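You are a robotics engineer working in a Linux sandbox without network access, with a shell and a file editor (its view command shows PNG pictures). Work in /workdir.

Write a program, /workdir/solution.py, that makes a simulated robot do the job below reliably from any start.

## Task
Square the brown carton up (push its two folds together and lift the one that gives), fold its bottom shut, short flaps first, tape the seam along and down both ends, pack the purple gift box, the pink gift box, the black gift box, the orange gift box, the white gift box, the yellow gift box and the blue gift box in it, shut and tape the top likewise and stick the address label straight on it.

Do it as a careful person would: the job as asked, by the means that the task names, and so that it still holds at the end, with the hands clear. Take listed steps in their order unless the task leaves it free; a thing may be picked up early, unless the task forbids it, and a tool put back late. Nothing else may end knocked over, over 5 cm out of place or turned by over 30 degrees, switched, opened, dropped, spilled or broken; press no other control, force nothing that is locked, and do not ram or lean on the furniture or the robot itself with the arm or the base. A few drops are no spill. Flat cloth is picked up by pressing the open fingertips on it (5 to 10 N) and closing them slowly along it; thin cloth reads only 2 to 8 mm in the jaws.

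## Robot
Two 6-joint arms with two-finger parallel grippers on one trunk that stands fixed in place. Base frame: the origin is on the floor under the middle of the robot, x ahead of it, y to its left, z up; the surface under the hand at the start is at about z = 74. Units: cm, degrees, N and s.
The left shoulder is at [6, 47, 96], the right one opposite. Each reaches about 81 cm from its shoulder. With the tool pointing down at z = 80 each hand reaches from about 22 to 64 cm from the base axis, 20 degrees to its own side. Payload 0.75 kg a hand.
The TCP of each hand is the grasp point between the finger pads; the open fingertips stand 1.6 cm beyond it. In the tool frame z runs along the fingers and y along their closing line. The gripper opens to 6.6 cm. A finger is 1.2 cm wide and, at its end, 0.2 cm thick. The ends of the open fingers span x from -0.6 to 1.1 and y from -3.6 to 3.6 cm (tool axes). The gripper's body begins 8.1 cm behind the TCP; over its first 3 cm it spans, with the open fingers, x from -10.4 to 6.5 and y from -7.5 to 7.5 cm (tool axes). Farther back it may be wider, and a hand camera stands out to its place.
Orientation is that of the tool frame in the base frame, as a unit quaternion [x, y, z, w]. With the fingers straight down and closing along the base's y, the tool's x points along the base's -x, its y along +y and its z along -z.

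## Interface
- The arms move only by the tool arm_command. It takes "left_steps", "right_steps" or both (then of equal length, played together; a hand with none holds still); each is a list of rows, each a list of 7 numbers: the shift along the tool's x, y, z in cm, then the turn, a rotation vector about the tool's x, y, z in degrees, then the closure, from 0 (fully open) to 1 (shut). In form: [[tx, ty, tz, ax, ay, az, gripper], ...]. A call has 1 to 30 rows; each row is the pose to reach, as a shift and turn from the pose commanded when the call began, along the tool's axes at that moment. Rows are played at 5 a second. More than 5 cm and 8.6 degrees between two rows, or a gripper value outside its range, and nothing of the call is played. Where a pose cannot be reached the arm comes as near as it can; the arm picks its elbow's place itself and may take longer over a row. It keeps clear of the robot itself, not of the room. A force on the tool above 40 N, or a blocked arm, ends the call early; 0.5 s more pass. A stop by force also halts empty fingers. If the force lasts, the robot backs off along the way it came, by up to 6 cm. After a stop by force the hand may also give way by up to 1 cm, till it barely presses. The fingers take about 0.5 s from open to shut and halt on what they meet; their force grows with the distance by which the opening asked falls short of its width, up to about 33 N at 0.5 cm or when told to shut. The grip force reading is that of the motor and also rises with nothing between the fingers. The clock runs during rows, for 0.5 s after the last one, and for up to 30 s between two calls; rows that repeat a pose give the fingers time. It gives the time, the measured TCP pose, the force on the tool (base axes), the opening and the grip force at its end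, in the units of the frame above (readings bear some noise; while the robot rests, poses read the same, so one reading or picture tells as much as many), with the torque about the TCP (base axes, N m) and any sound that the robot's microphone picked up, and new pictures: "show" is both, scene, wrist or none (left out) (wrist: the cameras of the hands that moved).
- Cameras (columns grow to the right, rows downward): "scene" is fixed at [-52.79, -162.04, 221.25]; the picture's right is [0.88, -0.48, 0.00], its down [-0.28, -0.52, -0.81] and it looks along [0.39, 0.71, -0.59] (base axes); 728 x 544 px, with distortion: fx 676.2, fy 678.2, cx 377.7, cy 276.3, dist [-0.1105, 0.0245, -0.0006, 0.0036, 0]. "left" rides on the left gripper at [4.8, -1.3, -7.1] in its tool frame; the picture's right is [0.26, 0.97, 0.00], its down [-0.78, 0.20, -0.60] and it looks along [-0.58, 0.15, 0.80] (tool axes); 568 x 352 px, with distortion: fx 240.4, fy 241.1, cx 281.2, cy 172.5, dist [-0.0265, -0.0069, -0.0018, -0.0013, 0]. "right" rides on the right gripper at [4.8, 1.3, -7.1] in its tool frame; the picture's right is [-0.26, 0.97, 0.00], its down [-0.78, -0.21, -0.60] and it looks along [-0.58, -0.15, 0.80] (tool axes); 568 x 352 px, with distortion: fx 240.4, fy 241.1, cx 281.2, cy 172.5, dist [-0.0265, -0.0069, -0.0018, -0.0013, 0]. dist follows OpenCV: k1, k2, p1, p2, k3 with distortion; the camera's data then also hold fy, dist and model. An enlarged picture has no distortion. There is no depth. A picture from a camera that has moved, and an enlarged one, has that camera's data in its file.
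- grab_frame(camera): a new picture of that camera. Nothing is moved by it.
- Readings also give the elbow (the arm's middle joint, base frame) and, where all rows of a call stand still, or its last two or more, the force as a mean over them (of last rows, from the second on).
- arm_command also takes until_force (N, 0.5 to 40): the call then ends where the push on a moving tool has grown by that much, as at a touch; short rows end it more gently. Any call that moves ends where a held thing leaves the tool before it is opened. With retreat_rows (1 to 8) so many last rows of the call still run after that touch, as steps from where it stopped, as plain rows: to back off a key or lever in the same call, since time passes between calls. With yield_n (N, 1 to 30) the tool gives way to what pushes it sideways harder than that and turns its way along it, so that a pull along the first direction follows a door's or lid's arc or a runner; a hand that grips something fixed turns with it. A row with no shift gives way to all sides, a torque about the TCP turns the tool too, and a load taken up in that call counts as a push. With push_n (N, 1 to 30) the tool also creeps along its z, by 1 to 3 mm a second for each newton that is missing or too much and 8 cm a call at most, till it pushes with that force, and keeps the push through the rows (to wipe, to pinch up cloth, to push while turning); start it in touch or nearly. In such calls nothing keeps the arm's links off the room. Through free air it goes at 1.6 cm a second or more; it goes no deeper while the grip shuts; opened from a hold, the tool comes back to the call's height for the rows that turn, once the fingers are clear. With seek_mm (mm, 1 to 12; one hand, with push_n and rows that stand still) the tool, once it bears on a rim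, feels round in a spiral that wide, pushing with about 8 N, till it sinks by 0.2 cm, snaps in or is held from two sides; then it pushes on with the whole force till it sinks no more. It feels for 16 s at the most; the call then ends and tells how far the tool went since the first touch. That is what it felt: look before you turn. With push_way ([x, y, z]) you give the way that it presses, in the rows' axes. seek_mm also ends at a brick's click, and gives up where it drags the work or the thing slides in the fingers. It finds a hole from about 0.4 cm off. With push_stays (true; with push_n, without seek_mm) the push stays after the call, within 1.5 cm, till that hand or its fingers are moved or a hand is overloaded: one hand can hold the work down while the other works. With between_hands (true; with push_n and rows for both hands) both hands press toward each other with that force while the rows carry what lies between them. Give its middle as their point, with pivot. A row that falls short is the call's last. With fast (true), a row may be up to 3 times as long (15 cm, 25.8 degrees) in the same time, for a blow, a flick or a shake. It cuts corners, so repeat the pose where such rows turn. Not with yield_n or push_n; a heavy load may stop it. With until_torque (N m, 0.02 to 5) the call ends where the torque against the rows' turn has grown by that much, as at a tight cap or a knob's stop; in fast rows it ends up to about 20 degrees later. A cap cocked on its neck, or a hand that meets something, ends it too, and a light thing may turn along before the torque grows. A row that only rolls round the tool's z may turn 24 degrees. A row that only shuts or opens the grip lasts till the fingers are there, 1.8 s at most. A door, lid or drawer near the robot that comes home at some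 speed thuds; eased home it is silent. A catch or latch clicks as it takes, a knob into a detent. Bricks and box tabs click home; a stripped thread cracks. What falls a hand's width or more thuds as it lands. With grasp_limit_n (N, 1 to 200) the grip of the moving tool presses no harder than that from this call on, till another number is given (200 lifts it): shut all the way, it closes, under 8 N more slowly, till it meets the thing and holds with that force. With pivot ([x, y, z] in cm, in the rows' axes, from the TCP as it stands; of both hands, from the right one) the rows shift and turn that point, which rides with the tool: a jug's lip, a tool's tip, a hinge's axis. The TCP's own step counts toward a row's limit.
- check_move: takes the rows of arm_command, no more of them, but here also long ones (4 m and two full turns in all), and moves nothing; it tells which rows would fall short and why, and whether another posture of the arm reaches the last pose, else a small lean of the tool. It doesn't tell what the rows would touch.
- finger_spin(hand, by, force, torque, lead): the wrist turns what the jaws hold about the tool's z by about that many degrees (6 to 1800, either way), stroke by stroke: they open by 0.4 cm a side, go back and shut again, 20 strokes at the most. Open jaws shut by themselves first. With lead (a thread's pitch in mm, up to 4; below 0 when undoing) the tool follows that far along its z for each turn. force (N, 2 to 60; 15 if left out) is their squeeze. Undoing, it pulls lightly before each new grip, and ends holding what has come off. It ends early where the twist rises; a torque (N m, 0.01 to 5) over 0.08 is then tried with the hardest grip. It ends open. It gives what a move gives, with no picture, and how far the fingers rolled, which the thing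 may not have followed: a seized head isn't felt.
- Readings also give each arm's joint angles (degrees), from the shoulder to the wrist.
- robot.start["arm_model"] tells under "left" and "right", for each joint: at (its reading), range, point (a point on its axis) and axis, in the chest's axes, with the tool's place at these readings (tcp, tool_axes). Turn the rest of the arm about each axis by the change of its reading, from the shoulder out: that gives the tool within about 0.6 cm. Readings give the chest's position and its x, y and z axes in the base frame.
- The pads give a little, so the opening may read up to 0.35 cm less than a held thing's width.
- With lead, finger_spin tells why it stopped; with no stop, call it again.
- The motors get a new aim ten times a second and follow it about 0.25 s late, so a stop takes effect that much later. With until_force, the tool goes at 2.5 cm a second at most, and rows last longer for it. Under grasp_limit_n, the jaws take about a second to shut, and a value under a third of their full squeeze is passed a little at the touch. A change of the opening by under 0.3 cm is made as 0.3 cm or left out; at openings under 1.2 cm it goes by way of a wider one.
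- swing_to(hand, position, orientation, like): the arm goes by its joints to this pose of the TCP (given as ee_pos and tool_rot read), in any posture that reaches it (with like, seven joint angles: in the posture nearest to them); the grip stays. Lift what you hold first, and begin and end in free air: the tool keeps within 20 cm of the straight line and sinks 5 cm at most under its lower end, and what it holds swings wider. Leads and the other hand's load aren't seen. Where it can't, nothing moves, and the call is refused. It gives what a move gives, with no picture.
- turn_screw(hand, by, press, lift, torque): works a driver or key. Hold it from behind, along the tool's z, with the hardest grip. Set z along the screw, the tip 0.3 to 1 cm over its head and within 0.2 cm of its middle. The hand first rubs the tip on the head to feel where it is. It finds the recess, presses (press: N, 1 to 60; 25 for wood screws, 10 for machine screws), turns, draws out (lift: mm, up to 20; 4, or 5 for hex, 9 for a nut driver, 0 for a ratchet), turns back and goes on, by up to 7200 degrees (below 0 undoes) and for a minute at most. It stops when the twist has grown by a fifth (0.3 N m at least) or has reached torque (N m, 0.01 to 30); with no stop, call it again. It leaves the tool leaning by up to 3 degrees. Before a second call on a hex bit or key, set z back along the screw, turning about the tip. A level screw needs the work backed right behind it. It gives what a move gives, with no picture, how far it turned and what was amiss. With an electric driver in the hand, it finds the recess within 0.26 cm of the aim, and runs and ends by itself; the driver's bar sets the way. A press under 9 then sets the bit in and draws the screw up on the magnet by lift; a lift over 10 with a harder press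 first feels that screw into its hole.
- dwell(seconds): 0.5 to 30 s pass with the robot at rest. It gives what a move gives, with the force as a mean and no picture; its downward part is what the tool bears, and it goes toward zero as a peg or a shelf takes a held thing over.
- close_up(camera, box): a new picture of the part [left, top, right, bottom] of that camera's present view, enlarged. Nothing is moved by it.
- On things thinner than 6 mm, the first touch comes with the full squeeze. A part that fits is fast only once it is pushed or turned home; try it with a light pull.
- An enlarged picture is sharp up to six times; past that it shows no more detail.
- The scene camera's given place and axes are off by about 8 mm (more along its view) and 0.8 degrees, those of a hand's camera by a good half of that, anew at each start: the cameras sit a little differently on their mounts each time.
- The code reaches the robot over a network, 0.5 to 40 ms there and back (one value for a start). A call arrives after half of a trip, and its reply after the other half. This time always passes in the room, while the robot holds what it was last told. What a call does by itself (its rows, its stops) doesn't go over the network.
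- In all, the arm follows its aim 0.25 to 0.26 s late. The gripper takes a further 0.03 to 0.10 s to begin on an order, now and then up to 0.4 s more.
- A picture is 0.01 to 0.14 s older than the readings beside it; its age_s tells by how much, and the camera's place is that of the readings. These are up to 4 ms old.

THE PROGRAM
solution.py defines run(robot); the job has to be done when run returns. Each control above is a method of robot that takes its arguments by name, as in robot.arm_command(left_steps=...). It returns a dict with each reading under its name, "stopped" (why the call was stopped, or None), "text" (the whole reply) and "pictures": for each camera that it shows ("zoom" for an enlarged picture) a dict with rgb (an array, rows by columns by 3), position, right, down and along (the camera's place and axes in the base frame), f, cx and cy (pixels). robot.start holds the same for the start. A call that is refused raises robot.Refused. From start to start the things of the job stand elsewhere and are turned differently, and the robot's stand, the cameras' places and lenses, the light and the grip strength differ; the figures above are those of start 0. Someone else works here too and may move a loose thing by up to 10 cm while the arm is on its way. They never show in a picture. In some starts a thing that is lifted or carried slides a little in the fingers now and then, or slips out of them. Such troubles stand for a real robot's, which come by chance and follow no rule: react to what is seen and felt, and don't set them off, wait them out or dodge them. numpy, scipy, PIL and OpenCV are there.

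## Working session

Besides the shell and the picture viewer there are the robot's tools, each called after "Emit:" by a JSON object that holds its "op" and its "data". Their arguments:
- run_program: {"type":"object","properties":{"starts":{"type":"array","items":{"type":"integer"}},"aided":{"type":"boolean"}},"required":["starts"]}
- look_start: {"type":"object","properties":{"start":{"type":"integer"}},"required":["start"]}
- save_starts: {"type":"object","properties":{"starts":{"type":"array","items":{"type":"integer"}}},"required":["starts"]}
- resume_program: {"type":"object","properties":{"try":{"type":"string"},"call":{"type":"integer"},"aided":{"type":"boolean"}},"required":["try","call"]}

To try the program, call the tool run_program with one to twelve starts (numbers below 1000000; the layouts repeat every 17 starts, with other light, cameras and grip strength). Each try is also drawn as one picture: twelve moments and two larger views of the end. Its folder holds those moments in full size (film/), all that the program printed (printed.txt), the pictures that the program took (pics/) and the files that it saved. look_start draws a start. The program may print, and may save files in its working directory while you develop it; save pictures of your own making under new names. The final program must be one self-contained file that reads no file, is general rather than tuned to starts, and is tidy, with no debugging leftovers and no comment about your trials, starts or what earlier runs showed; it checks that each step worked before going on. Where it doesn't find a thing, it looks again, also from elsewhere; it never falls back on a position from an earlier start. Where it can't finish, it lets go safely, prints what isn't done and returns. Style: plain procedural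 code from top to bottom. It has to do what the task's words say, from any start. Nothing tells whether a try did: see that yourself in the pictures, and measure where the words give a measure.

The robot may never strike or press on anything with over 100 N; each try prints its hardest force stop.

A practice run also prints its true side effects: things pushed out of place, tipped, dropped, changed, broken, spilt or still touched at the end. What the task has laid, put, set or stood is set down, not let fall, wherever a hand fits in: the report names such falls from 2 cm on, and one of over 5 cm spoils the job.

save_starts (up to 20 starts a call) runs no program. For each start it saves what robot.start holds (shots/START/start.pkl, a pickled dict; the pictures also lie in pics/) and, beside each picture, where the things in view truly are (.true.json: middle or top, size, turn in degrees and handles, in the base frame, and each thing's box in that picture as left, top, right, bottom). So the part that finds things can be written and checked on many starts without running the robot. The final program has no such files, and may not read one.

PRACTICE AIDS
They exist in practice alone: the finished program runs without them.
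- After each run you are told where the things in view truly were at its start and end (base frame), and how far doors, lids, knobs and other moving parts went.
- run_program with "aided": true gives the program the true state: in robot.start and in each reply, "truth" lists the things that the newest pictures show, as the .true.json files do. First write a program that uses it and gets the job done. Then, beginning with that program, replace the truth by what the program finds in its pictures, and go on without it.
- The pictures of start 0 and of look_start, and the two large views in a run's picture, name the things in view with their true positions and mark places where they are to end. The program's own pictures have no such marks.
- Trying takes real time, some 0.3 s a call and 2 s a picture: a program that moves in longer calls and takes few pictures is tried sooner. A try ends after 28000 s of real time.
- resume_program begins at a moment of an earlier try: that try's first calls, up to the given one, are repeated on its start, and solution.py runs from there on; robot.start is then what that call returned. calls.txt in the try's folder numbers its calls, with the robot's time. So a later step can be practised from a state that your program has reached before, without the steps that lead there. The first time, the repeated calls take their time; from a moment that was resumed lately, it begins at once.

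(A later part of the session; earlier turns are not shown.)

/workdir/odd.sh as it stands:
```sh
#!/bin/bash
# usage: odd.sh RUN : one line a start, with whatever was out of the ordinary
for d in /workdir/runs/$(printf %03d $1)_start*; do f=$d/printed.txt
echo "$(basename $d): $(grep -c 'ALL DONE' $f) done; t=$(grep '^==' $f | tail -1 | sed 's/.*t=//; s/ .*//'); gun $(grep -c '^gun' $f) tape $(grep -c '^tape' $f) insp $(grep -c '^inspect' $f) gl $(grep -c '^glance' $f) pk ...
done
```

```bash
cd /workdir && cat src/tape.py
```

```text
# ---------------------------------------------------------------- taping

GRIP, NOSE, GUN_WEIGHT = vec(-7.5, -1.72, 0.0), vec(15.3, 0.0, -2.9), 4.5
HANGING = vec(0.8, 1.2, 0.0, 0.0)


def gun_in_tool(droop, x=0.25, z=1.4, roll=0.0, pitch=0.0):
    """The tape gun in the tool's frame: at a droop of 90 degrees it hangs along the fingers."""
    return pose((x, 0, z), rot_y(droop + 180) @ from_rotvec((roll, 0, pitch))) @ pose(-GRIP)


def gun_grip(raised, K):
    """The tool's pose on the tape gun at its home, raised about its nose."""
    return gun_pose(*GUN["home"]) @ pose(NOSE, rot_y(raised)) @ pose(-NOSE) @ inv(K)


def holds_gun():
    return 1.6 < opening("right") < 3.4


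def carry_gun(numbers):
    K = gun_in_tool(*numbers)
    balls = np.array([(x, -1.72, 0, 2.2) for x in (-14, -11, -4)] + [(*ROLLER, 2.8), (10.5, -3.5, 0, 2.8)]
                     + [(*(ROLL + 3 * heading(60 * k)), 3.0) for k in range(6)])
    GUN["seat"] = numbers
    STATE["right"].update(held=np.column_stack([apply(K, balls[:, :3]), balls[:, 3]]), load=(apply(K, (2, 0, 0)), 0.6 * GUN_WEIGHT * UP))


def held_gun():
    """Tells if the tape gun is in the right hand, and notes how it sits there where the cameras show that clearly."""
    if not holds_gun():
        return False
    STATE["right"]["held"] = np.zeros((0, 4))
    T, best = at("right"), (0.3, GUN["seat"])
    views = [look("left"), zoom(apply(T @ gun_in_tool(*GUN["seat"]), ROLL), 22)]
    for change in (0, -8, 8, -17, 17):
        numbers, errors, share = fit_edges(views, lambda x: gun_solids(T @ gun_in_tool(*x)), (GUN["seat"][0] + change, *HANGING),
                                           (8, 0.3, 0.3, 1, 1), (16, 10, 6, 4, 3, 2), others=blocks_but(["gun"]))
        print("gun", numbers.round(1), round(errors[0], 1), round(share, 2)) if change == 0 or (errors[0] < 1.0 and share - abs(change) / 100 > best[0]) else None
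        if errors[0] < 1.0:
            best = max(best, (share - abs(change) / 100, numbers), key=lambda item: item[0])
    carry_gun(best[1])
    return True


def lifting_way(slope, droop):
    """The way down to the tape gun's handle, up with it, and over to where it will hang straight down at this droop."""
    G = gun_pose(*PLACES["gun"])
    T = G @ inv(gun_in_tool(slope if G[2, 2] > 0 else 180 - slope))
    high, hanging = T[:3, 3] + 22.8 * UP + G[:3, 0] * (8, 8, 0), tool_axes(np.cross(G[:3, 1], UP), G[:3, 1] * (1, 1, 0))
    return from_above(T, 8) + [pose(high, T[:3, :3]), pose(high, hanging @ gun_in_tool(droop)[:3, :3].T)]


def gun_at_home():
    place = PLACES["gun"]
    return len(place) == 3 and np.hypot(*(place - GUN["home"])[:2]) < 3.5 and abs(wrap(place[2] - GUN["home"][2])) < 20


def lift_gun(droop):
    """Takes the tape gun by its handle, and lets it swing round in the fingers to this droop. Tells if it hangs there."""
    fingers("right", 0.2)
    slopes, at_home = (20, 10, 0, 35, -15, 50, -35), gun_at_home()
    merit, number, way, q = rate("right", [lifting_way(slope, droop) for slope in slopes], ["gun"], reach=25, gap=0.8)
    if merit < -1.0:
        raise Trouble("the tape gun is out of reach")
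    travel("right", q)
    if len(PLACES["gun"]) == 3 and not still_there("right", "gun", [look("right"), zoom(vec(*PLACES["gun"][:2], TABLE), 20)]):
        GUN["home"] = PLACES["gun"] if at_home and len(PLACES["gun"]) == 3 else GUN["home"]
        return False
    way = lifting_way(slopes[number], droop)
    move(right=[shifted(way[1], 3 * UP), way[1]], cm=1.5)
    fingers("right", 1.0, 5, grasp_limit_n=200)
    STATE["right"]["halted"], GUN["seat"] = way[1], vec(droop + 4, *HANGING)
    del ROOM["gun"], PLACES["gun"]
    if holds_gun() and move(right=way[2:], cm=2.0):
        fingers("right", 1.0, 8, grasp_limit_n=10)
        fingers("right", 1.0, 6, grasp_limit_n=200)
        if held_gun():
            return True
    put_gun_back()
    return False


def put_gun_back():
    """Stands the tape gun on its nose and lays it down, letting it swing back in the fingers. If it is lost, it is looked for."""
    if held_gun():
        seat, lying = GUN["seat"], lambda slope: vec(slope, *GUN["seat"][1:3], 0, 0)
        ways = [[gun_grip(raised * t, gun_in_tool(*(t * seat + (1 - t) * lying(slope)))) for t in np.linspace(1, 0, 8)]
                for raised in (70, 60) for slope in (20, 5, 35)]
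        STATE["right"]["held"] = np.zeros((0, 4))
        way, q = choose("right", [[shifted(way[0], 5 * UP)] + way for way in ways], gap=0.8)
        carry_gun(seat)
        travel("right", q)
        if holds_gun() and move(right=way[1], cm=1.5):
            STATE["right"]["load"] = None
            move(right=way[2:], cm=1.5)
    kept = holds_gun()
    let_go("right", 0.0, 8.0 * (at("right")[2, 3] < TABLE + 22))
    note("gun", GUN["home"] if kept else vec(*STATE["right"]["halted"][:2, 3], 0))
    find_again("right", "gun", [look("right"), zoom(vec(*PLACES["gun"][:2], TABLE), 22)], fallen=not kept)


def rolling_over_ways(G, fall):
    """The open hand comes down on the handle of the tape gun that stands on its roll, and rolls it over in this direction."""
    foot, ways = vec(*(apply(G, ROLL) + 2.5 * fall)[:2], TABLE), []
    for angle, x, slope, flip in [(a, x, s, f) for a in (70, 55, 42) for x in (1, 3.5, -3) for s in (0, 20, -20, 40, -40) for f in (1, -1)]:
        T = put((0.25, 0, 0.4), apply(G, HANDLE + x * X), tool_axes(turn(G[:3, 2], slope) @ tool_axes(G[:3, 2], -UP)[:, 1], flip * G[:3, 2]))
        way = [pose(foot + 0.3 * t * UP, turn(np.cross(UP, fall), t * angle)) @ pose(-foot) @ T for t in np.linspace(0, 1, 5)]
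        ways.append([T @ pose((0, 0, -8))] + way + [way[-1] @ pose((0, 0, -7))])
    return ways


def lay_gun_over():
    """Lays the tape gun over where it stands on its roll: onto its side plate, unless there is only room on the other side."""
    G, options = gun_pose(*PLACES["gun"]), []
    fingers("right", 0.0)
    for side in (1, -1):
        fall = -side * unit(G[:3, 2] * (1, 1, 0))
        landing = np.array([(*(apply(G, point) + 8.3 * fall)[:2], TABLE + 3, radius) for point, radius in ((ROLL, 5.0), (HANDLE, 3.0), (ROLLER, 2.0))])
        merit, _, way, q = rate("right", rolling_over_ways(G, fall), ["gun"], reach=8, gap=0.5)
        options.append((min(merit, 0.3) + min(ruler(blocks_but(("gun", "table")))(landing).min(), 0) / 8 + 0.1 * side, way, q))
    merit, way, q = max(options, key=lambda option: option[0])
    if merit < -2:
        raise Trouble("the tape gun is out of reach")
    travel("right", q)
    move(right=way[1], cm=1.5)
    fingers("right", 1.0, 5, grasp_limit_n=200)
    move(right=way[2:-1], cm=1.0, degrees=4)
    fingers("right", 0.0)
    move(right=goal("right") @ pose((0, 0, -7)), cm=0.7)
    find_again("right", "gun", [], fallen=True)


def bring_gun_home():
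    """Sees to it that the tape gun lies on its side plate, where it belongs."""
    for attempt in range(6):
        if gun_at_home() or attempt > 2 and len(PLACES["gun"]) == 3:
            return
        if abs(gun_pose(*PLACES["gun"])[2, 2]) < 0.6:
            lay_gun_over()
        elif lift_gun(86):
            put_gun_back()
    raise Trouble("could not lay the tape gun back in its place")


def take_gun():
    for attempt in range(5):
        bring_gun_home()
        if lift_gun(139):
            return
    raise Trouble("could not pick up the tape gun")


def rolling(x, z, slope, y=0.0):
    """The tool's pose that has the roller's axis at this place of the carton, z counted from its top, with the handle ahead."""
    axes = np.column_stack([rot_y(-slope) @ -X, rot_y(-slope) @ UP, Y])
    return carton_now() @ put(ROLLER, (x, y, TOP + z), axes) @ inv(gun_in_tool(*GUN["seat"]))


def roll(*places):
    move(right=[rolling(*place) for place in places], cm=0.7, degrees=4)


def backing_ways():
    """The open left hand stands against the left end wall."""
    ways = []
    for slope, flip in [(slope, flip) for slope in (35, 25, 45, 15) for flip in (1, -1)]:
        T = carton_now() @ put(TIP, (-HALF[0] - 0.4, 0, TOP - 3), tool_axes(lean(X, slope), flip * Y))
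        ways.append([shifted(T, 6 * UP - 2.5 * inward("lefthand")), shifted(T, -1.5 * inward("lefthand")), T])
    return ways


def roller_lag():
    return carton_now()[:3, :3].T @ lag("right", apply(gun_in_tool(*GUN["seat"]), ROLLER))


def sits_well():
    """Looks how the tape gun sits in the fingers now, and tells if it can be worked so."""
    return held_gun() and 128 < GUN["seat"][0] < 160


def tape_left_end():
    stroke = [rolling(-16, -4.8, 88), rolling(-9.3, -4.8, 88), rolling(-9, 0, 78), rolling(12, 0, 78)]
    set_out("right", [[rolling(x, z, 88)] + stroke for x, z in ((-17.5, -1), (-17, -3), (-16, -4.5))], (*SHELL, "left"))
    if not sits_well():
        return False
    roll((-16, -4.8, 88), (-14, -4.8, 88), (-9.3, -4.8, 88), (-9.3, -0.5, 88), (-12.5, 1, 86), (-12.5, 3, 82))
    return sits_well()


def tape_top(first, last):
    """Sets the roller on the seam and runs it along in short runs. Tells if it was felt to bear on the top all the way."""
    landing, depth = np.clip(first, -9.5, 9.5), -0.6
    roll((landing, 3, 78), (landing, depth, 78, -0.9))
    for x in (first, *np.arange(first + 3, last, 5), last):
        if roller_lag()[2] < 0.5 or abs(roller_lag()[0]) > 2.5:
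            move(right=shifted(goal("right"), 5 * UP))
            return False
        depth = np.clip(depth + roller_lag()[2] - 1.7, -1.8, 0.4)
        roll((x - roller_lag()[0], depth, 78, -0.9))
    return True


def tape_holds():
    """Eases both hands off the flaps and looks whether the tape keeps them down; if not, the left hand presses them down again."""
    holding = goal("left")
    move(shifted(at("left"), 2.5 * UP), shifted(goal("right"), 4 * UP))
    glance(look("left"), near=(58, 90), far=(58, 90))
    holds = min(angle_of("near"), angle_of("far")) > 76
    expect(near=90, far=90)
    if not holds:
        move(left=holding, cm=1.0)
    return holds


def tape_right_end():
    backing = set_out("left", backing_ways(), SHELL)
    move(left=backing[1:], cm=1.0)
    set_out("right", [[rolling(16.5, -0.7, 25)]], gap=1.0)
    if sits_well():
        roll((15, -0.7, 25), (10, -0.7, 25), (10, -5.5, 25), (16, -5.5, 25))
    move(backing[1::-1], [rolling(20, -5, 35), rolling(25, -3, 70)], cm=1.5)


def tape_seam():
    """Runs the tape up the left end, along the seam and down the right end. The left hand lets go once the tape holds the flaps."""
    for attempt in range(4):
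        take_gun()
        if tape_left_end():
            glance(look("left"))
            if tape_top(-11.3, -9) and (attempt == 3 or tape_holds()):
                break
        put_gun_back()
    else:
        raise Trouble("could not set the tape on the seam")
    move(left=shifted(goal("left"), 3 * UP - 12 * inward("far") - 3 * inward("lefthand")))
    STATE["left"]["busy"] = False
    if tape_top(-9, 11.5):
        roll((12, 4, 78))
        CARTON["taped"] = True
        glance(look("left"))
        tape_right_end()
    put_gun_back()
    bring_gun_home()


def tape_shows(view, spot_, along):
    """How much more orange the seam is at this spot than the board beside it."""
    C, tints = carton_now(), []
    for across in ((-1.5, -0.8, 0.8, 1.5), (-5.5, -4.5, 4.5, 5.5)):
        points = apply(C, [spot_ + y * Y + step * along for y in across for step in (-0.5, 0.5)])
        tints.append(tints_at(view, points[~hidden(points, view["eye"][:3, 3], [block(C, -HALF, HALF)])])[0])
    return (np.median(tints[0], 0) - np.median(tints[1], 0)) @ (1, -0.5, 0) if min(map(len, tints)) > 3 else 0.0


def is_taped():
    """Looks whether the tape lies all along the seam and down both ends."""
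    spots = [(vec(x, 0, TOP + 0.1), X) for x in np.linspace(-10.5, 10.5, 8)]
    spots += [(vec(x, 0, TOP - z), UP) for x in (-HALF[0] - 0.3, HALF[0] + 0.3) for z in (1.3, 3.6)]
    views = inspect()
    for hand, x, bearing, tilt in (("left", -12, 0, 50), ("right", 12, -60, 45), ("left", 0, 70, 35), ("right", 0, 50, 40), ("right", 12, -80, 55)):
        shows = [max(tape_shows(view, *item) for view in views) for item in spots]
        print("tape", np.round(shows, 2))
        if min(shows) > 0.12:
            return True
        views.append(peek(hand, apply(carton_now(), (x, 0, 3)), bearing, tilt, distance=27))
    return all(max(tape_shows(view, *item) for view in views) > 0.12 for item in spots)


def tape_shut():
    """Tapes the seam that the left hand holds shut, and again while any of the tape is missing."""
    for attempt in range(3):
        tape_seam()
        if is_taped():
            return
        for hand in HANDS:
            fingers(hand, 1.0)
        fold_long_flaps()
    raise Trouble("the tape would not stick all along")
```

```bash
cd /workdir && cat src/base.py src/motion.py src/main.py
```

```text
import numpy as np
import cv2
from scipy.optimize import linear_sum_assignment
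from scipy.spatial.transform import Rotation

HANDS = ("left", "right")
X, Y, UP = np.eye(3)
TABLE = 74.0
UPPER_ARM, FOREARM, HAND_LENGTH, ELBOW_OFFSET = 30.6, 30.0, 20.0, 11.27
JOINT_LOW = np.array([-175.0, -104.0, 2.0, -175.0, -105.0, -175.0])
JOINT_HIGH = np.array([175.0, 70.0, 178.0, 175.0, 126.0, 175.0])
SIDE = {"left": 1.0, "right": -1.0}
SHOULDER_PLAN = np.array([6.0, 47.0, 96.0])
SHOULDER = {hand: SHOULDER_PLAN * (1, SIDE[hand], 1) for hand in HANDS}


def vec(*values):
    return np.array(values, float)


def unit(v):
    v = np.asarray(v, float)
    return v / np.linalg.norm(v)


def turn(axis, degrees):
    return Rotation.from_rotvec(unit(axis) * np.radians(degrees)).as_matrix()


def pose(position, axes=None):
    T = np.eye(4)
    T[:3, 3] = position
    if axes is not None:
        T[:3, :3] = axes
    return T


def inv(T):
    return pose(-T[:3, :3].T @ T[:3, 3], T[:3, :3].T)


def apply(T, points):
    return np.asarray(points, float) @ T[:3, :3].T + T[:3, 3]


def rotvec(R):
    return np.degrees(Rotation.from_matrix(R).as_rotvec())


def from_rotvec(v):
    return Rotation.from_rotvec(np.radians(v)).as_matrix()


def tool_axes(along, closing):
    """Tool frame with the fingers along `along`, closing as near to `closing` as can be."""
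    z = unit(along)
    y = unit(np.asarray(closing, float) - z * np.dot(closing, z))
    return np.column_stack([np.cross(y, z), y, z])


def heading(degrees):
    return vec(np.cos(np.radians(degrees)), np.sin(np.radians(degrees)), 0.0)


def bearing_of(direction):
    return np.degrees(np.arctan2(direction[1], direction[0]))


def wrap(degrees, period=360.0):
    return (degrees + period / 2) % period - period / 2


def blend(A, B, t):
    return pose(A[:3, 3] + t * (B[:3, 3] - A[:3, 3]),
                A[:3, :3] @ from_rotvec(t * rotvec(A[:3, :3].T @ B[:3, :3])))


def rot_x(d):
    c, s = np.cos(np.radians(d)), np.sin(np.radians(d))
    return np.array([[1, 0, 0], [0, c, -s], [0, s, c]])


def rot_y(d):
    c, s = np.cos(np.radians(d)), np.sin(np.radians(d))
    return np.array([[c, 0, s], [0, 1, 0], [-s, 0, c]])


def rot_z(d):
    c, s = np.cos(np.radians(d)), np.sin(np.radians(d))
    return np.array([[c, -s, 0], [s, c, 0], [0, 0, 1]])


def arm_frames(hand, q):
    """Elbow, wrist and tool pose for the six joint angles."""
    s = SIDE[hand]
    waist = rot_z(-s * q[0])
    elbow = SHOULDER[hand] + waist @ rot_y(q[1] + ELBOW_OFFSET) @ UP * UPPER_ARM
    fore = waist @ rot_y(q[1] + q[2])
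    wrist = elbow + fore @ UP * FOREARM
    axes = fore @ rot_z(-s * q[3]) @ rot_y(q[4]) @ rot_z(-s * q[5])
    return elbow, wrist, pose(wrist + axes[:, 2] * HAND_LENGTH, axes)


def arm_postures(hand, T):
    """Both wrist postures (elbow up) that give this tool pose, each with its margin to the joint limits."""
    s = SIDE[hand]
    w = T[:3, 3] - T[:3, 2] * HAND_LENGTH - SHOULDER[hand]
    reach = np.linalg.norm(w)
    cosine = (reach ** 2 - UPPER_ARM ** 2 - FOREARM ** 2) / (2 * UPPER_ARM * FOREARM)
    if abs(cosine) > 1:
        return []
    bend = np.arccos(cosine)
    upper = np.degrees(np.arctan2(np.hypot(w[0], w[1]), w[2])
                       - np.arctan2(FOREARM * np.sin(bend), UPPER_ARM + FOREARM * cosine))
    q = [-s * np.degrees(np.arctan2(w[1], w[0])), upper - ELBOW_OFFSET, np.degrees(bend) + ELBOW_OFFSET]
    M = (rot_z(-s * q[0]) @ rot_y(q[1] + q[2])).T @ T[:3, :3]
    pitch = np.degrees(np.arccos(np.clip(M[2, 2], -1, 1)))
    first, last = np.degrees(np.arctan2(M[1, 2], M[0, 2])), np.degrees(np.arctan2(M[2, 1], -M[2, 0]))
    out = []
    for a, b, c in ((first, pitch, last), (wrap(first + 180), -pitch, wrap(last + 180))):
        full = np.array(q + [-s * a, b, -s * c])
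        margin = min((full - JOINT_LOW).min(), (JOINT_HIGH - full).min(), np.degrees(bend) - 10)
        out.append((full, margin))
    return out


# ---------------------------------------------------------------- arms

FRICTION = vec(0.12, 0.35, 0.37, 0.12, 0.16, 0.23)
SAG_GAIN = vec(0.0, 0.155, 0.08, 0.8, 0.4, 1.0)
SAG_BIAS = vec(0.0, 0.15, 0.0, 0.0, 0.0, 0.0)
GIVE = vec(1.0, 0.3, 0.45, 3.0, 1.5, 3.0)
TIP = vec(0.25, 0.0, 1.6)
STATE = {}


class Trouble(Exception):
    """A step cannot be done or did not work."""


def joint_lines(hand, q):
    """The six joint axes, a point on each, and the tool pose."""
    elbow, wrist, T = arm_frames(hand, q)
    s = SIDE[hand]
    waist = rot_z(-s * q[0])
    fore = waist @ rot_y(q[1] + q[2])
    axes = np.array([-s * UP, waist[:, 1], waist[:, 1], -s * fore[:, 2],
                     (fore @ rot_z(-s * q[3]))[:, 1], -s * T[:3, 2]])
    return axes, np.array([SHOULDER[hand], SHOULDER[hand], elbow, wrist, wrist, wrist]), T


def torques(axes, points, place, force):
    return (np.cross((place - points) / 100, force) * axes).sum(1)


def lead(hand, q, slack, press):
    """By how much the joints' aim must lead them, against weight, friction and what the tool presses on."""
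    axes, points, T = joint_lines(hand, q)
    weight = np.zeros(6)
    for kg, centre, joints in ((0.8, 0.3 * points[1] + 0.7 * points[2], 2), (0.75, 0.4 * points[2] + 0.6 * points[3], 3),
                               (0.9, apply(T, (-1, 0, -13)), 6)):
        weight[:joints] += torques(axes, points, centre, -9.81 * kg * UP)[:joints]
    sag = SAG_BIAS + SAG_GAIN * weight
    friction = FRICTION + vec(0, 0.53 * abs(sag[1]), 0, 0, 0, 0)
    loads = [load for load in (STATE[hand]["load"], press) if load is not None]
    return friction * slack - sag + GIVE * sum(torques(axes, points, apply(T, p), f) for p, f in loads)


def motor_angles(hand):
    return np.delete(STATE["reply"][hand + "_joint angles"], 2)


def joints(hand):
    return motor_angles(hand) + STATE[hand]["offsets"]


def at(hand):
    return arm_frames(hand, joints(hand))[2]


def motor_pose(hand, q):
    """The pose that the robot has to be given for these joint angles."""
    return shifted(arm_frames(hand, q - STATE[hand]["offsets"])[2], SHOULDER_PLAN * (1, SIDE[hand], 1) - SHOULDER[hand])


def opening(hand):
    return STATE["reply"][hand + "_grip_width"]


def goal(hand):
    return STATE[hand]["goal"]


def shifted(T, shift):
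    return pose(T[:3, 3] + shift, T[:3, :3])


def lag(hand, point=TIP):
    return apply(at(hand), point) - apply(goal(hand), point)


def put(point, place, axes):
    """The tool pose with these axes that brings this point of the tool to that place."""
    return pose(np.asarray(place, float) - axes @ np.asarray(point, float), axes)


def lean(direction, degrees):
    return -UP * np.cos(np.radians(degrees)) + unit(direction) * np.sin(np.radians(degrees))


def posture(hand, T, near):
    """The joint angles for this pose that lie nearest to `near`, and their margin to the limits."""
    postures = arm_postures(hand, T)
    if not postures:
        return near, -99.0
    return min(postures, key=lambda p: np.abs(p[0] - near).sum())


def call(name, **arguments):
    reply = getattr(STATE["robot"], name)(**arguments)
    if "left_ee_pos" in reply:
        STATE["reply"] = reply
    return reply


def begin(robot):
    STATE.update(robot=robot, reply=robot.start, edge=30.0)
    for hand in HANDS:
        STATE[hand] = dict(offsets=np.zeros(6), grip=0.0, busy=False, load=None, gift=None, held=np.zeros((0, 4)), slack=np.zeros(6))
        STATE[hand].update(q=joints(hand), goal=at(hand), aim=at(hand))


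def swing(hand, q):
    """Goes straight by the joints to these angles; it also puts the known aim in step with the robot's."""
    arm = STATE[hand]
    slack = np.clip((q - joints(hand)) / 0.5, -1, 1)
    aimed = q + lead(hand, q, slack, None)
    aim = motor_pose(hand, aimed)
    reply = call("swing_to", hand=hand, position=aim[:3, 3].tolist(), like=np.insert(aimed - arm["offsets"], 2, 0.0).tolist(),
                 orientation=Rotation.from_matrix(aim[:3, :3]).as_quat().tolist())
    arm.update(goal=arm_frames(hand, q)[2], q=q, slack=slack, aim=aim)
    return not reply["stopped"]


def halt(stopped):
    """A stop changes the robot's aim for both hands: the stopped ones stay where they are, and the other takes up its goal again."""
    STATE["stop"] = STATE["reply"]["stopped"] or "out of reach"
    print("stopped:", STATE["stop"])
    for hand in HANDS:
        STATE[hand]["halted"] = at(hand)
        swing(hand, joints(hand) if hand in stopped else STATE[hand]["q"])
    return False


def steps_needed(starts, ends, cm, degrees):
    steps = [inv(A) @ B for A, B in zip(starts, ends)]
    longest = max(max(np.linalg.norm(s[:3, 3]) / cm, np.linalg.norm(rotvec(s[:3, :3])) / degrees) for s in steps)
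    return max(1, int(np.ceil(longest - 1e-6)))


def within_reach(hand, T):
    """This pose, drawn up to 4 cm toward the shoulder if the arm is too short for it."""
    wrist = apply(T, -HAND_LENGTH * UP) - SHOULDER[hand]
    return shifted(T, -unit(wrist) * np.clip(np.linalg.norm(wrist) - (UPPER_ARM + FOREARM - 0.6), 0, 4))


def next_row(hand, last, T, press):
    T = within_reach(hand, T)
    q, margin = posture(hand, T, last["q"])
    if margin < -3:
        raise Trouble("the %s hand cannot reach %s" % (hand, T[:3, 3].round()))
    slack = np.clip(last["slack"] + (q - last["q"]) / 0.15, -1, 1)
    return dict(goal=T, q=q, slack=slack, aim=motor_pose(hand, q + lead(hand, q, slack, press)))


def plan_rows(ways, cm, degrees, press):
    """Cuts the hands' ways into short rows that are played together."""
    rows = [{hand: STATE[hand] for hand in ways}]
    for k in range(max(len(way) for way in ways.values())):
        starts = {hand: rows[-1][hand]["goal"] for hand in ways}
        ends = {hand: way[min(k, len(way) - 1)] for hand, way in ways.items()}
        count = steps_needed(starts.values(), ends.values(), cm, degrees)
        for i in range(count):
            last, row = rows[-1], {}
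            for hand in ways:
                pressing = press[hand][k] if isinstance(press.get(hand), list) else press.get(hand)
                row[hand] = next_row(hand, last[hand], blend(starts[hand], ends[hand], (i + 1) / count), pressing)
            parts = steps_needed([last[hand]["aim"] for hand in ways], [row[hand]["aim"] for hand in ways], 4.8, 8.3)
            rows += [{hand: dict(row[hand], aim=blend(last[hand]["aim"], row[hand]["aim"], (j + 1) / parts)) for hand in ways}
                     for j in range(parts)]
    return rows[1:]


def move(left=None, right=None, cm=3.0, degrees=6.5, press=None, hold=0, **options):
    """Takes the hands through poses in straight lines. `press` gives, by hand, a point of the tool and its force."""
    ways = {hand: way if isinstance(way, list) else [way] for hand, way in zip(HANDS, (left, right)) if way is not None}
    rows = plan_rows(ways, cm, degrees, press or {})
    rows += rows[-1:] * hold
    for first in range(0, len(rows), 30):
        part, steps = rows[first:first + 30], {}
        for hand in ways:
            relative = [inv(STATE[hand]["aim"]) @ row[hand]["aim"] for row in part]
            steps[hand + "_steps"] = [[*T[:3, 3].tolist(), *rotvec(T[:3, :3]).tolist(), STATE[hand]["grip"]] for T in relative]
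        reply = call("arm_command", **steps, **options)
        for hand in ways:
            STATE[hand].update(part[-1][hand])
        if reply["stopped"] or "out of reach" in reply["text"]:
            return halt(ways)
    return True


def land(hand, T):
    """Lowers the hand slowly to this pose, or till it touches."""
    move(**{hand: T}, cm=0.25, until_force=15)


def fingers(hand, closure, rows=3, **options):
    STATE[hand]["grip"] = closure
    call("arm_command", **{hand + "_steps": [[0, 0, 0, 0, 0, 0, closure]] * rows}, **options)


def follow(hand, way):
    """For each posture that the way can begin in: the joint angles all along it, and their least margin to the limits."""
    for q, margin in arm_postures(hand, way[0]):
        postures = [q]
        for A, B in zip(way, way[1:]):
            count = steps_needed([A], [B], 3.0, 6.0) if margin > -5 else 0
            for i in range(count):
                q, room = posture(hand, blend(A, B, (i + 1) / count), postures[-1])
                margin = min(margin, room, 40 - np.abs(q - postures[-1]).max())
                postures.append(q)
        yield postures, margin


# ---------------------------------------------------------------- the job

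STEPS = (("find the things", survey), ("make room for the carton", lay_ready), ("square the carton up", square),
         ("stand it up", stand_up), ("fold its short bottom flaps", crease_short_flaps), ("fold its long bottom flaps", fold_long_flaps),
         ("tape its bottom", tape_shut), ("turn it over", tip_over), ("stand it on its bottom", stand_up),
         ("pack the gift boxes", pack_all), ("shut its top", fold_top_flaps), ("tape its top", tape_shut),
         ("stick the label on", stick_label))


def put_down(hand):
    """Sets down what the hand still holds, and opens it."""
    if hand == "right" and "gun" not in PLACES and "home" in GUN:
        return put_gun_back()
    if STATE[hand]["gift"]:
        name, K = STATE[hand]["gift"]
        PLACES[name] = vec(*at(hand)[:2, 3], 0)
        spot_ = free_spots(hand, name, [])[0]
        set_gift(hand, name, K, flat_pose(*spot_[:2], bearing_of(spot_ - SHOULDER[hand])), ways_down)
    let_go(hand, min(STATE[hand]["grip"], 0.5), 6.0 * (at(hand)[2, 3] < TABLE + 22))


def clear_away():
    """Leaves both hands empty and away from the work."""
    for hand in HANDS:
        for action in (put_down, lambda hand: stand_aside(hand, workplace()[None] * (1, 1, 0) + TABLE * UP)):
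            try:
                action(hand)
            except (Trouble, STATE["robot"].Refused) as trouble:
                print("While clearing the %s hand: %s" % (hand, trouble))


def run(robot):
    begin(robot)
    mount_cameras()
    furnish()
    for done, (_, step) in enumerate(STEPS):
        try:
            step()
        except (Trouble, robot.Refused) as trouble:
            print("Stopped: %s. Not done: %s." % (trouble, "; ".join(words for words, _ in STEPS[done:])))
            break
    clear_away()
```

```bash
cd /workdir && ./odd.sh 123; cat src/dev.py | sed -n 1,146p; grep -n "tape\|gun" runs/123_start209/printed.txt | cut -c1-150 | head -60
```

```text
123_start200: 1 done; t=933; gun 10 tape 4 insp 10 gl 14 pk 7 | lies [-0.1 -0.1 -0.2 3.7] 0.56  
123_start201: 1 done; t=1108; gun 18 tape 10 insp 13 gl 18 pk 7 | lies [-0.1 -0.2 0.1 4.7] 0.53  
123_start202: 1 done; t=1019; gun 10 tape 4 insp 10 gl 14 pk 7 | lies [0.5 0.1 0.4 5.2] 0.6  
123_start203: 1 done; t=935; gun 10 tape 5 insp 13 gl 14 pk 7 | lies [ 0.4 0.3 -0.4 5.8] 0.42  
123_start204: 1 done; t=999; gun 10 tape 6 insp 12 gl 14 pk 7 | lies [1.3 0.3 0.2 5.3] 0.68   in row 4 (left hand): the force on the tool passed its limit at 40 N ; in row 4 (left hand): the force on the tool passed its limit at 41 N ;
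123_start205: 1 done; t=1013; gun 11 tape 4 insp 11 gl 14 pk 7 | lies [ 0.5 -0.5 -0.5 5.3] 0.61  stopped: out of reach;stopped: out of reach;
123_start206: 1 done; t=1016; gun 15 tape 4 insp 10 gl 16 pk 7 | lies [ 0.6 -0.2 -2.9 6.4] 0.64  
123_start207: 1 done; t=920; gun 10 tape 4 insp 11 gl 14 pk 7 | lies [-1.6 0.4 -2.1 -4.8] 0.49  
123_start208: 1 done; t=1198; gun 24 tape 14 insp 12 gl 20 pk 7 | lies [ 0.4 0. -1.1 4.8] 0.62  
123_start209: 0 done; t=264; gun 17 tape 15 insp 6 gl 9 pk 0 |  TROUBLE 398 the tape would not stick all along ['whole', 'tape_shut'];


import pickle, os, glob, copy
from PIL import Image
np.set_printoptions(precision=2, suppress=True, linewidth=200)
DEV = dict(n=0, log=[])
_call = call

def call(name, **arguments):
    reply = _call(name, **arguments)
    DEV["n"] += 1
    if reply.get("stopped") and name != "arm_command": print(DEV["n"], name, "stopped", reply["stopped"])
    if reply.get("truth"): DEV["truth"] = reply["truth"]
    return reply

_move = move
def move(*a, **k):
    ok = _move(*a, **k)
    r = STATE["reply"]
    for h in HANDS:
        if k.get(h) is not None and ok:
            s = STATE[h]
            DEV["log"].append((h, s["q"], posture(h, s["aim"], s["q"])[0], posture(h, at(h), s["q"])[0], s["slack"], r[h + "_wrist_force"], r[h + "_ft_torque"], DEV["n"], s["load"]))
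    return ok

def show(h, tag=""):
    r = STATE["reply"]; T = at(h); A = goal(h)
    print(DEV["n"], tag, h[0], "pos", T[:3, 3].round(1), "lag", lag(h).round(1), "rot", rotvec(T[:3, :3] @ A[:3, :3].T).round(1), "F", np.round(r[h + "_wrist_force"]), "w", r[h + "_grip_width"], "q", joints(h).round().astype(int))

def dproject(p, X):
    d = np.atleast_2d(X) - p["position"]
    z = d @ p["along"]
    x, y = d @ p["right"] / z, d @ p["down"] / z
    return np.column_stack([p["cx"] + p["f"] * x, p["cy"] + p.get("fy", p["f"]) * y])

def snap(cam, name=None, box=None):
    r = call("grab_frame", camera=cam) if box is None else call("close_up", camera=cam, box=[int(b) for b in box])
    p = next(iter(r["pictures"].values()))
    name = "%s%03d" % (name or cam[0], DEV["n"])
    Image.fromarray(p["rgb"]).save(name + ".png")
    pickle.dump(p | {"truth": r.get("truth"), "tools": {h: at(h) for h in HANDS}, "q": {h: motor_angles(h) for h in HANDS}, "w": {h: opening(h) for h in HANDS}, "slack": {h: STATE[h]["slack"] for h in HANDS}}, open(name + ".pkl", "wb"))
    return p

def dzoom(X, radius=25):
    p = DEV.get("scene") or STATE["robot"].start["pictures"]["scene"]
    u, v = dproject(p, X)[0]
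    r = radius * p["f"] / np.linalg.norm(X - p["position"])
    return snap("scene", "z", [max(0, u - r * 1.33), max(0, v - r), min(727, u + r * 1.33), min(543, v + r)])

def things():
    t = DEV.get("truth") or STATE["robot"].start["truth"]
    return t["things"] if isinstance(t, dict) else t

def truth(name):
    return next((x for x in things() if x["name"] == name), None)

def angles(X=None, radius=25):
    snap("scene") if X is None else dzoom(np.asarray(X, float), radius)
    short = lambda s: "".join(w[0] for w in s.replace("brown carton", "").replace("bottom", "B").replace("top", "T").replace("flap", "").replace("wall", "W").replace("red tape", "").split()) or "C"
    print("   ", DEV["n"], "; ".join("%s %s" % (short(x["name"]), "%d" % x["now"] if "now" in x else (x.get("centre", x.get("top")), x.get("yaw"), x.get("tilt"))) for x in sorted(things(), key=lambda x: x["name"]) if "carton" in x["name"] or "tape" in x["name"]))

_view_of = view_of
def view_of(picture, hand=None):
    v = _view_of(picture, hand)
    name = "%s%03d" % (hand[0] if hand else "S" if "dist" in picture and np.any(picture["dist"]) else "z", DEV["n"])
    if "robot" in STATE and DEV.get("save", True):
        pickle.dump(picture | {"truth": DEV.get("truth"), "q": {h: motor_angles(h) for h in HANDS}, "w": {h: opening(h) for h in HANDS}, "cal": calib()}, open(name + ".pkl", "wb"))
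        Image.fromarray(picture["rgb"]).save(name + ".png")
    v["file"] = name
    return v

def calib():
    return copy.deepcopy(dict(mount=MOUNT, shoulder=SHOULDER, offsets={h: STATE[h]["offsets"] for h in HANDS}, places=PLACES, room=ROOM, carton=CARTON, gun=GUN, held={h: STATE[h]["held"] for h in HANDS}))

def versus():
    """Found places against the truth."""
    T = {t["name"]: t for t in things()}; out = []
    for n, p in PLACES.items():
        t = next((t for k, t in T.items() if "yaw" in t and "centre" in t and (k == "brown carton" if n == "carton" else n + " gift" in k if n in GIFTS else k.endswith(n))), None)
        if t: out.append("%s %.1f %.1f %.0f" % (n[:3], p[0] - t["centre"][0], p[1] - t["centre"][1], wrap(p[2] - t["yaw"], 90 if n in GIFTS else 360)))
    print("   vs truth:", "; ".join(out))

def checkpoint(**extra):
    keep = {k: v for k, v in STATE.items() if k != "robot"}
    keep["reply"] = {k: v for k, v in keep["reply"].items() if k != "pictures"}
    pickle.dump(dict(state=keep, n=DEV["n"], truth=DEV.get("truth"), scene=DEV.get("scene") or STATE["robot"].start["pictures"]["scene"], extra=extra, cal=calib()), open("ck%d.pkl" % DEV["n"], "wb"))
    print("CHECKPOINT", DEV["n"])

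def resume(robot, run, n):
    c = pickle.load(open("/workdir/runs/%03d_start%s/ck%d.pkl" % (run, DEV.get("start") or os.getcwd().split("start")[-1], n), "rb"))
    if "state" in c: STATE.update(c["state"])
    else:
        STATE["reply"] = c["last"]
        for h in HANDS: STATE[h] = dict(q=c["q"][h], grip=c["grip"][h], load=None, slack=c["slack"][h], goal=c["goal"][h], aim=c["aim"][h])
    STATE["robot"] = robot
    for h in HANDS: STATE[h].setdefault("busy", False); STATE[h].setdefault("gift", None)
    if "cal" in c:
        for d, k in ((MOUNT, "mount"), (SHOULDER, "shoulder"), (PLACES, "places"), (ROOM, "room"), (CARTON, "carton"), (GUN, "gun")): d.update(c["cal"].get(k, {}))
    DEV.update(n=c["n"], scene=c["scene"], truth=c.get("truth"))
    return c["extra"]

def run(robot):
    try:
        trial(robot)
    except (Trouble, robot.Refused) as e:
        import traceback; print("TROUBLE", DEV["n"], e, [f.name for f in traceback.extract_tb(e.__traceback__)][2:]); checkpoint(); snap("scene"); clear_away()
    pickle.dump(DEV["log"], open("log.pkl", "wb"))
    print(" " * 2500)

def state(tag=""):
    """The carton as believed, against the truth."""
    print(tag, "believed", CARTON["numbers"].round(1))
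    angles(carton_now()[:3, 3], 28)

def start_or_resume(robot, run=None, n=None):
    if run: return resume(robot, run, n)
    begin(robot); mount_cameras(); furnish()
    STATE["scene"] = view_of(robot.start["pictures"]["scene"])
    survey(); GUN['home'] = PLACES['gun']; checkpoint()

if False:
    _roll = roll
    def roll(*places):
        for p in (places if DEV.get("slow") else [None]):
            _roll(*([p] if p else places)); C = inv(carton_now()); K0 = gun_in_tool(*GUN["seat"])
            print("  ", DEV["n"], "cmd", np.round(p or places[-1], 1), "read", (apply(C @ at("right") @ K0, ROLLER) - TOP * UP).round(1), "w", opening("right"), "left lag", (C[:3, :3] @ lag("left")).round(1))

def gifts_truth(names=GIFTS):
    C = inv(carton_now()); out = []
    for n in names:
        t = truth(n + " gift box")
        if t: out.append("%s %s y%d t%d" % (n[:3], apply(C, t["centre"]).round(1), wrap(t["yaw"] - CARTON["numbers"][2], 90), t.get("tilt", 0)))
    t = truth("brown carton inside")
    print("   in C:", "; ".join(out), t and (apply(C, t["top"]).round(1), t["yaw"]))


NAMES = "lay_ready square stand_up crease_short_flaps fold_long_flaps tape_shut tip_over stand_up pack_all fold_top_flaps tape_shut stick_label".split()
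def whole(robot, run=None, n=None, last=99):
    first = (start_or_resume(robot, run, n) or {}).get("step", 0)
    if not run: versus()
    for k, step in list(enumerate(NAMES))[first:last]:
        DEV["step"] = step
        globals()[step]()
        print("==", k, step, "t=%d" % STATE["reply"]["time_s"], end=" "); checkpoint(step=k + 1)
    if last == 99: clear_away()
    print("ALL DONE")
13:gun [145.7   0.4   1.3  -0.1  -0.2] 0.5 0.18
14:gun [131.6   0.7   1.1  -0.3   0. ] 0.2 0.74
15:gun [131.6   0.8   1.2  -0.    0. ] 8.0 0.0
16:gun [131.8   0.9   1.2   0.    0.1] 1.5 0.43
20:gun [130.    0.8   1.3   0.   -1.1] 0.6 0.66
21:gun [126.9   1.2   1.3  -0.4  -2.1] 0.4 0.32
23:tape [0.53 0.52 0.53 0.54 0.54 0.52 0.51 0.51 0.   0.   0.15 0.23]
24:tape [0.53 0.52 0.53 0.54 0.54 0.52 0.51 0.51 0.   0.   0.15 0.23]
25:tape [0.53 0.52 0.53 0.54 0.54 0.52 0.51 0.51 0.   0.   0.15 0.48]
26:tape [0.53 0.52 0.53 0.54 0.54 0.52 0.51 0.51 0.   0.   0.15 0.48]
27:tape [0.53 0.52 0.53 0.54 0.54 0.52 0.51 0.51 0.   0.   0.2  0.48]
28:gun [145.4   0.5   1.5   0.1  -0.2] 0.4 0.2
29:gun [130.7   0.8   1.3  -0.3  -0.2] 0.2 0.71
30:gun [129.3   0.9   1.3   0.    0. ] 8.0 0.0
31:gun [130.4   0.8   1.2   0.    0.1] 2.1 0.43
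35:gun [128.3   1.    1.5  -0.4  -1. ] 0.5 0.75
36:gun [125.4   1.    1.2  -0.3  -0.6] 0.4 0.31
38:tape [0.52 0.53 0.52 0.54 0.54 0.52 0.52 0.51 0.   0.   0.3  0.21]
39:tape [0.52 0.53 0.52 0.54 0.54 0.52 0.52 0.51 0.45 0.   0.3  0.21]
40:tape [0.52 0.53 0.52 0.54 0.54 0.52 0.52 0.52 0.45 0.   0.42 0.45]
41:tape [0.52 0.53 0.52 0.54 0.54 0.52 0.52 0.52 0.45 0.   0.42 0.45]
42:tape [0.52 0.53 0.52 0.54 0.54 0.52 0.52 0.52 0.45 0.   0.42 0.45]
43:gun [132.8   0.8   1.2  -0.3   0. ] 0.2 0.71
44:gun [133.7   0.8   1.2  -0.    0.1] 1.7 0.58
45:gun [132.8   0.8   1.2   0.    0. ] 8.0 0.0
49:gun [131.3   0.9   1.4  -0.3  -1.1] 0.6 0.74
50:gun [129.7   1.1   1.2  -0.3  -1.1] 0.4 0.29
52:tape [0.53 0.53 0.54 0.55 0.55 0.53 0.52 0.53 0.   0.   0.28 0.2 ]
53:tape [0.53 0.53 0.54 0.55 0.55 0.53 0.52 0.53 0.51 0.   0.28 0.2 ]
54:tape [0.53 0.53 0.54 0.55 0.55 0.53 0.52 0.53 0.51 0.   0.4  0.43]
55:tape [0.53 0.53 0.54 0.55 0.55 0.53 0.52 0.53 0.51 0.   0.4  0.43]
56:tape [0.53 0.53 0.54 0.55 0.55 0.53 0.52 0.53 0.51 0.   0.4  0.43]
57:TROUBLE 398 the tape would not stick all along ['whole', 'tape_shut']
```

```bash
cd /workdir && ls runs/123_start209/*.png | xargs -n1 basename | tr '\n' ' '; echo; cat runs/123_start209/printed.txt | sed -n 1,30p | cut -c1-160; ls runs/123_start209
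```

```text
S000.png S003.png film.png l008.png l010.png l012.png l014.png l016.png l018.png l020.png l022.png l044.png l052.png l056.png l061.png l067.png l069.png l097.png l113.png l126.png l148.png l153.png l156.png l158.png l164.png l175.png l183.png l187.png l198.png l204.png l208.png l235.png l240.png l243.png l245.png l251.png l262.png l272.png l276.png l286.png l291.png l295.png l320.png l326.png l329.png l331.png l337.png l348.png l356.png l360.png l373.png l379.png l383.png r025.png r027.png r029.png r031.png r033.png r035.png r037.png r039.png r046.png r099.png r115.png r128.png r141.png r195.png r201.png r206.png r210.png r213.png r228.png r283.png r288.png r293.png r297.png r300.png r313.png r370.png r376.png r381.png r385.png r388.png s399.png z004.png z005.png z006.png z047.png z070.png z100.png z116.png z129.png z142.png z149.png z154.png z157.png z159.png z165.png z176.png z184.png z188.png z196.png z202.png z229.png z236.png z241.png z244.png z246.png z252.png z263.png z273.png z277.png z284.png z289.png z314.png z321.png z327.png z330.png z332.png z338.png z349.png z357.png z361.png z371.png z377.png 
CHECKPOINT 42
   vs truth: pur 0.5 0.0 -0; pin 0.5 0.0 0; bla 0.5 -0.2 3; ora 0.6 0.0 -1; whi 0.3 -0.2 -0; yel 0.2 -0.3 -1; blu 0.2 -0.4 -0; car 0.5 -0.1 -0
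== 0 lay_ready t=123 CHECKPOINT 70
stopped: stopped in row 8 (left hand): the force on the tool changed by as much as was asked; the commanded pose now lies on the row's line, as far along as the
stopped: stopped in row 14 (right hand): the force on the tool changed by as much as was asked; the commanded pose now lies on the row's line, as far along as t
inspect [ 39.   -4.3 -95.7  -1.9   1.5  -1.3   5.   -0.4] [np.float64(0.67), np.float64(0.51), np.float64(0.33), np.float64(0.15)]
== 1 square t=179 CHECKPOINT 100
inspect [ 36.4  -2.6 -49.1   3.8   0.9  -0.2   0.1   0.8] [np.float64(0.7), np.float64(0.14)]
== 2 stand_up t=210 CHECKPOINT 116
inspect [ 36.6  -2.4 -49.6   2.   -1.1   0.2 106.6 107.2] [np.float64(0.75)]
== 3 crease_short_flaps t=241 CHECKPOINT 129
== 4 fold_long_flaps t=264 CHECKPOINT 138
gun [145.7   0.4   1.3  -0.1  -0.2] 0.5 0.18
gun [131.6   0.7   1.1  -0.3   0. ] 0.2 0.74
gun [131.6   0.8   1.2  -0.    0. ] 8.0 0.0
gun [131.8   0.9   1.2   0.    0.1] 1.5 0.43
glance [ 36.7  -2.2 -50.5   1.4  91.   90.4 106.4 107.2] 0.77
glance [ 36.6  -2.1 -50.4   2.3  79.   78.9 106.6 106.6] 0.7
glance [ 36.5  -2.3 -50.4   2.1  88.3  92.7 106.6 106.8] 0.63
gun [130.    0.8   1.3   0.   -1.1] 0.6 0.66
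gun [126.9   1.2   1.3  -0.4  -2.1] 0.4 0.32
inspect [ 36.7  -2.6 -48.3   1.9  87.7  88.5 106.5 107.1] [np.float64(0.67)]
tape [0.53 0.52 0.53 0.54 0.54 0.52 0.51 0.51 0.   0.   0.15 0.23]
tape [0.53 0.52 0.53 0.54 0.54 0.52 0.51 0.51 0.   0.   0.15 0.23]
tape [0.53 0.52 0.53 0.54 0.54 0.52 0.51 0.51 0.   0.   0.15 0.48]
tape [0.53 0.52 0.53 0.54 0.54 0.52 0.51 0.51 0.   0.   0.15 0.48]
tape [0.53 0.52 0.53 0.54 0.54 0.52 0.51 0.51 0.   0.   0.2  0.48]
gun [145.4   0.5   1.5   0.1  -0.2] 0.4 0.2
gun [130.7   0.8   1.3  -0.3  -0.2] 0.2 0.71
gun [129.3   0.9   1.3   0.    0. ] 8.0 0.0
S000.pkl
S000.png
S003.pkl
S003.png
calls.txt
ck100.pkl
ck116.pkl
ck129.pkl
ck138.pkl
ck398.pkl
ck42.pkl
ck70.pkl
film
film.png
l008.pkl
l008.png
l010.pkl
l010.png
l012.pkl
l012.png
l014.pkl
l014.png
l016.pkl
l016.png
l018.pkl
l018.png
l020.pkl
l020.png
l022.pkl
l022.png
l044.pkl
l044.png
l052.pkl
l052.png
l056.pkl
l056.png
l061.pkl
l061.png
l067.pkl
l067.png
l069.pkl
l069.png
l097.pkl
l097.png
l113.pkl
l113.png
l126.pkl
l126.png
l148.pkl
l148.png
l153.pkl
l153.png
l156.pkl
l156.png
l158.pkl
l158.png
l164.pkl
l164.png
l175.pkl
l175.png
l183.pkl
l183.png
l187.pkl
l187.png
l198.pkl
l198.png
l204.pkl
l204.png
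l208.pkl
l208.png
l235.pkl
l235.png
l240.pkl
l240.png
l243.pkl
l243.png
l245.pkl
l245.png
l251.pkl
l251.png
l262.pkl
l262.png
l272.pkl
l272.png
l276.pkl
l276.png
l286.pkl
l286.png
l291.pkl
l291.png
l295.pkl
l295.png
l320.pkl
l320.png
l326.pkl
l326.png
l329.pkl
l329.png
l331.pkl
l331.png
l337.pkl
l337.png
l348.pkl
l348.png
l356.pkl
l356.png
l360.pkl
l360.png
l373.pkl
l373.png
l379.pkl
l379.png
l383.pkl
l383.png
log.pkl
pics
printed.txt
r025.pkl
r025.png
r027.pkl
r027.png
r029.pkl
r029.png
r031.pkl
r031.png
r033.pkl
r033.png
r035.pkl
r035.png
r037.pkl
r037.png
r039.pkl
r039.png
r046.pkl
r046.png
r099.pkl
r099.png
r115.pkl
r115.png
r128.pkl
r128.png
r141.pkl
r141.png
r195.pkl
r195.png
r201.pkl
r201.png
r206.pkl
r206.png
r210.pkl
r210.png
r213.pkl
r213.png
r228.pkl
r228.png
r283.pkl
r283.png
r288.pkl
r288.png
r293.pkl
r293.png
r297.pkl
r297.png
r300.pkl
r300.png
r313.pkl
r313.png
r370.pkl
r370.png
r376.pkl
r376.png
r381.pkl
r381.png
r385.pkl
r385.png
r388.pkl
r388.png
s399.pkl
s399.png
solution.py
z004.pkl
z004.png
z005.pkl
z005.png
z006.pkl
z006.png
z047.pkl
z047.png
z070.pkl
z070.png
z100.pkl
z100.png
z116.pkl
z116.png
z129.pkl
z129.png
z142.pkl
z142.png
z149.pkl
z149.png
z154.pkl
z154.png
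z157.pkl
z157.png
z159.pkl
z159.png
z165.pkl
z165.png
z176.pkl
z176.png
z184.pkl
z184.png
z188.pkl
z188.png
z196.pkl
z196.png
z202.pkl
z202.png
z229.pkl
z229.png
z236.pkl
z236.png
z241.pkl
z241.png
z244.pkl
z244.png
z246.pkl
z246.png
z252.pkl
z252.png
z263.pkl
z263.png
z273.pkl
z273.png
z277.pkl
z277.png
z284.pkl
z284.png
z289.pkl
z289.png
z314.pkl
z314.png
z321.pkl
z321.png
z327.pkl
z327.png
z330.pkl
z330.png
z332.pkl
z332.png
z338.pkl
z338.png
z349.pkl
z349.png
z357.pkl
z357.png
z361.pkl
z361.png
z371.pkl
z371.png
z377.pkl
z377.png
```

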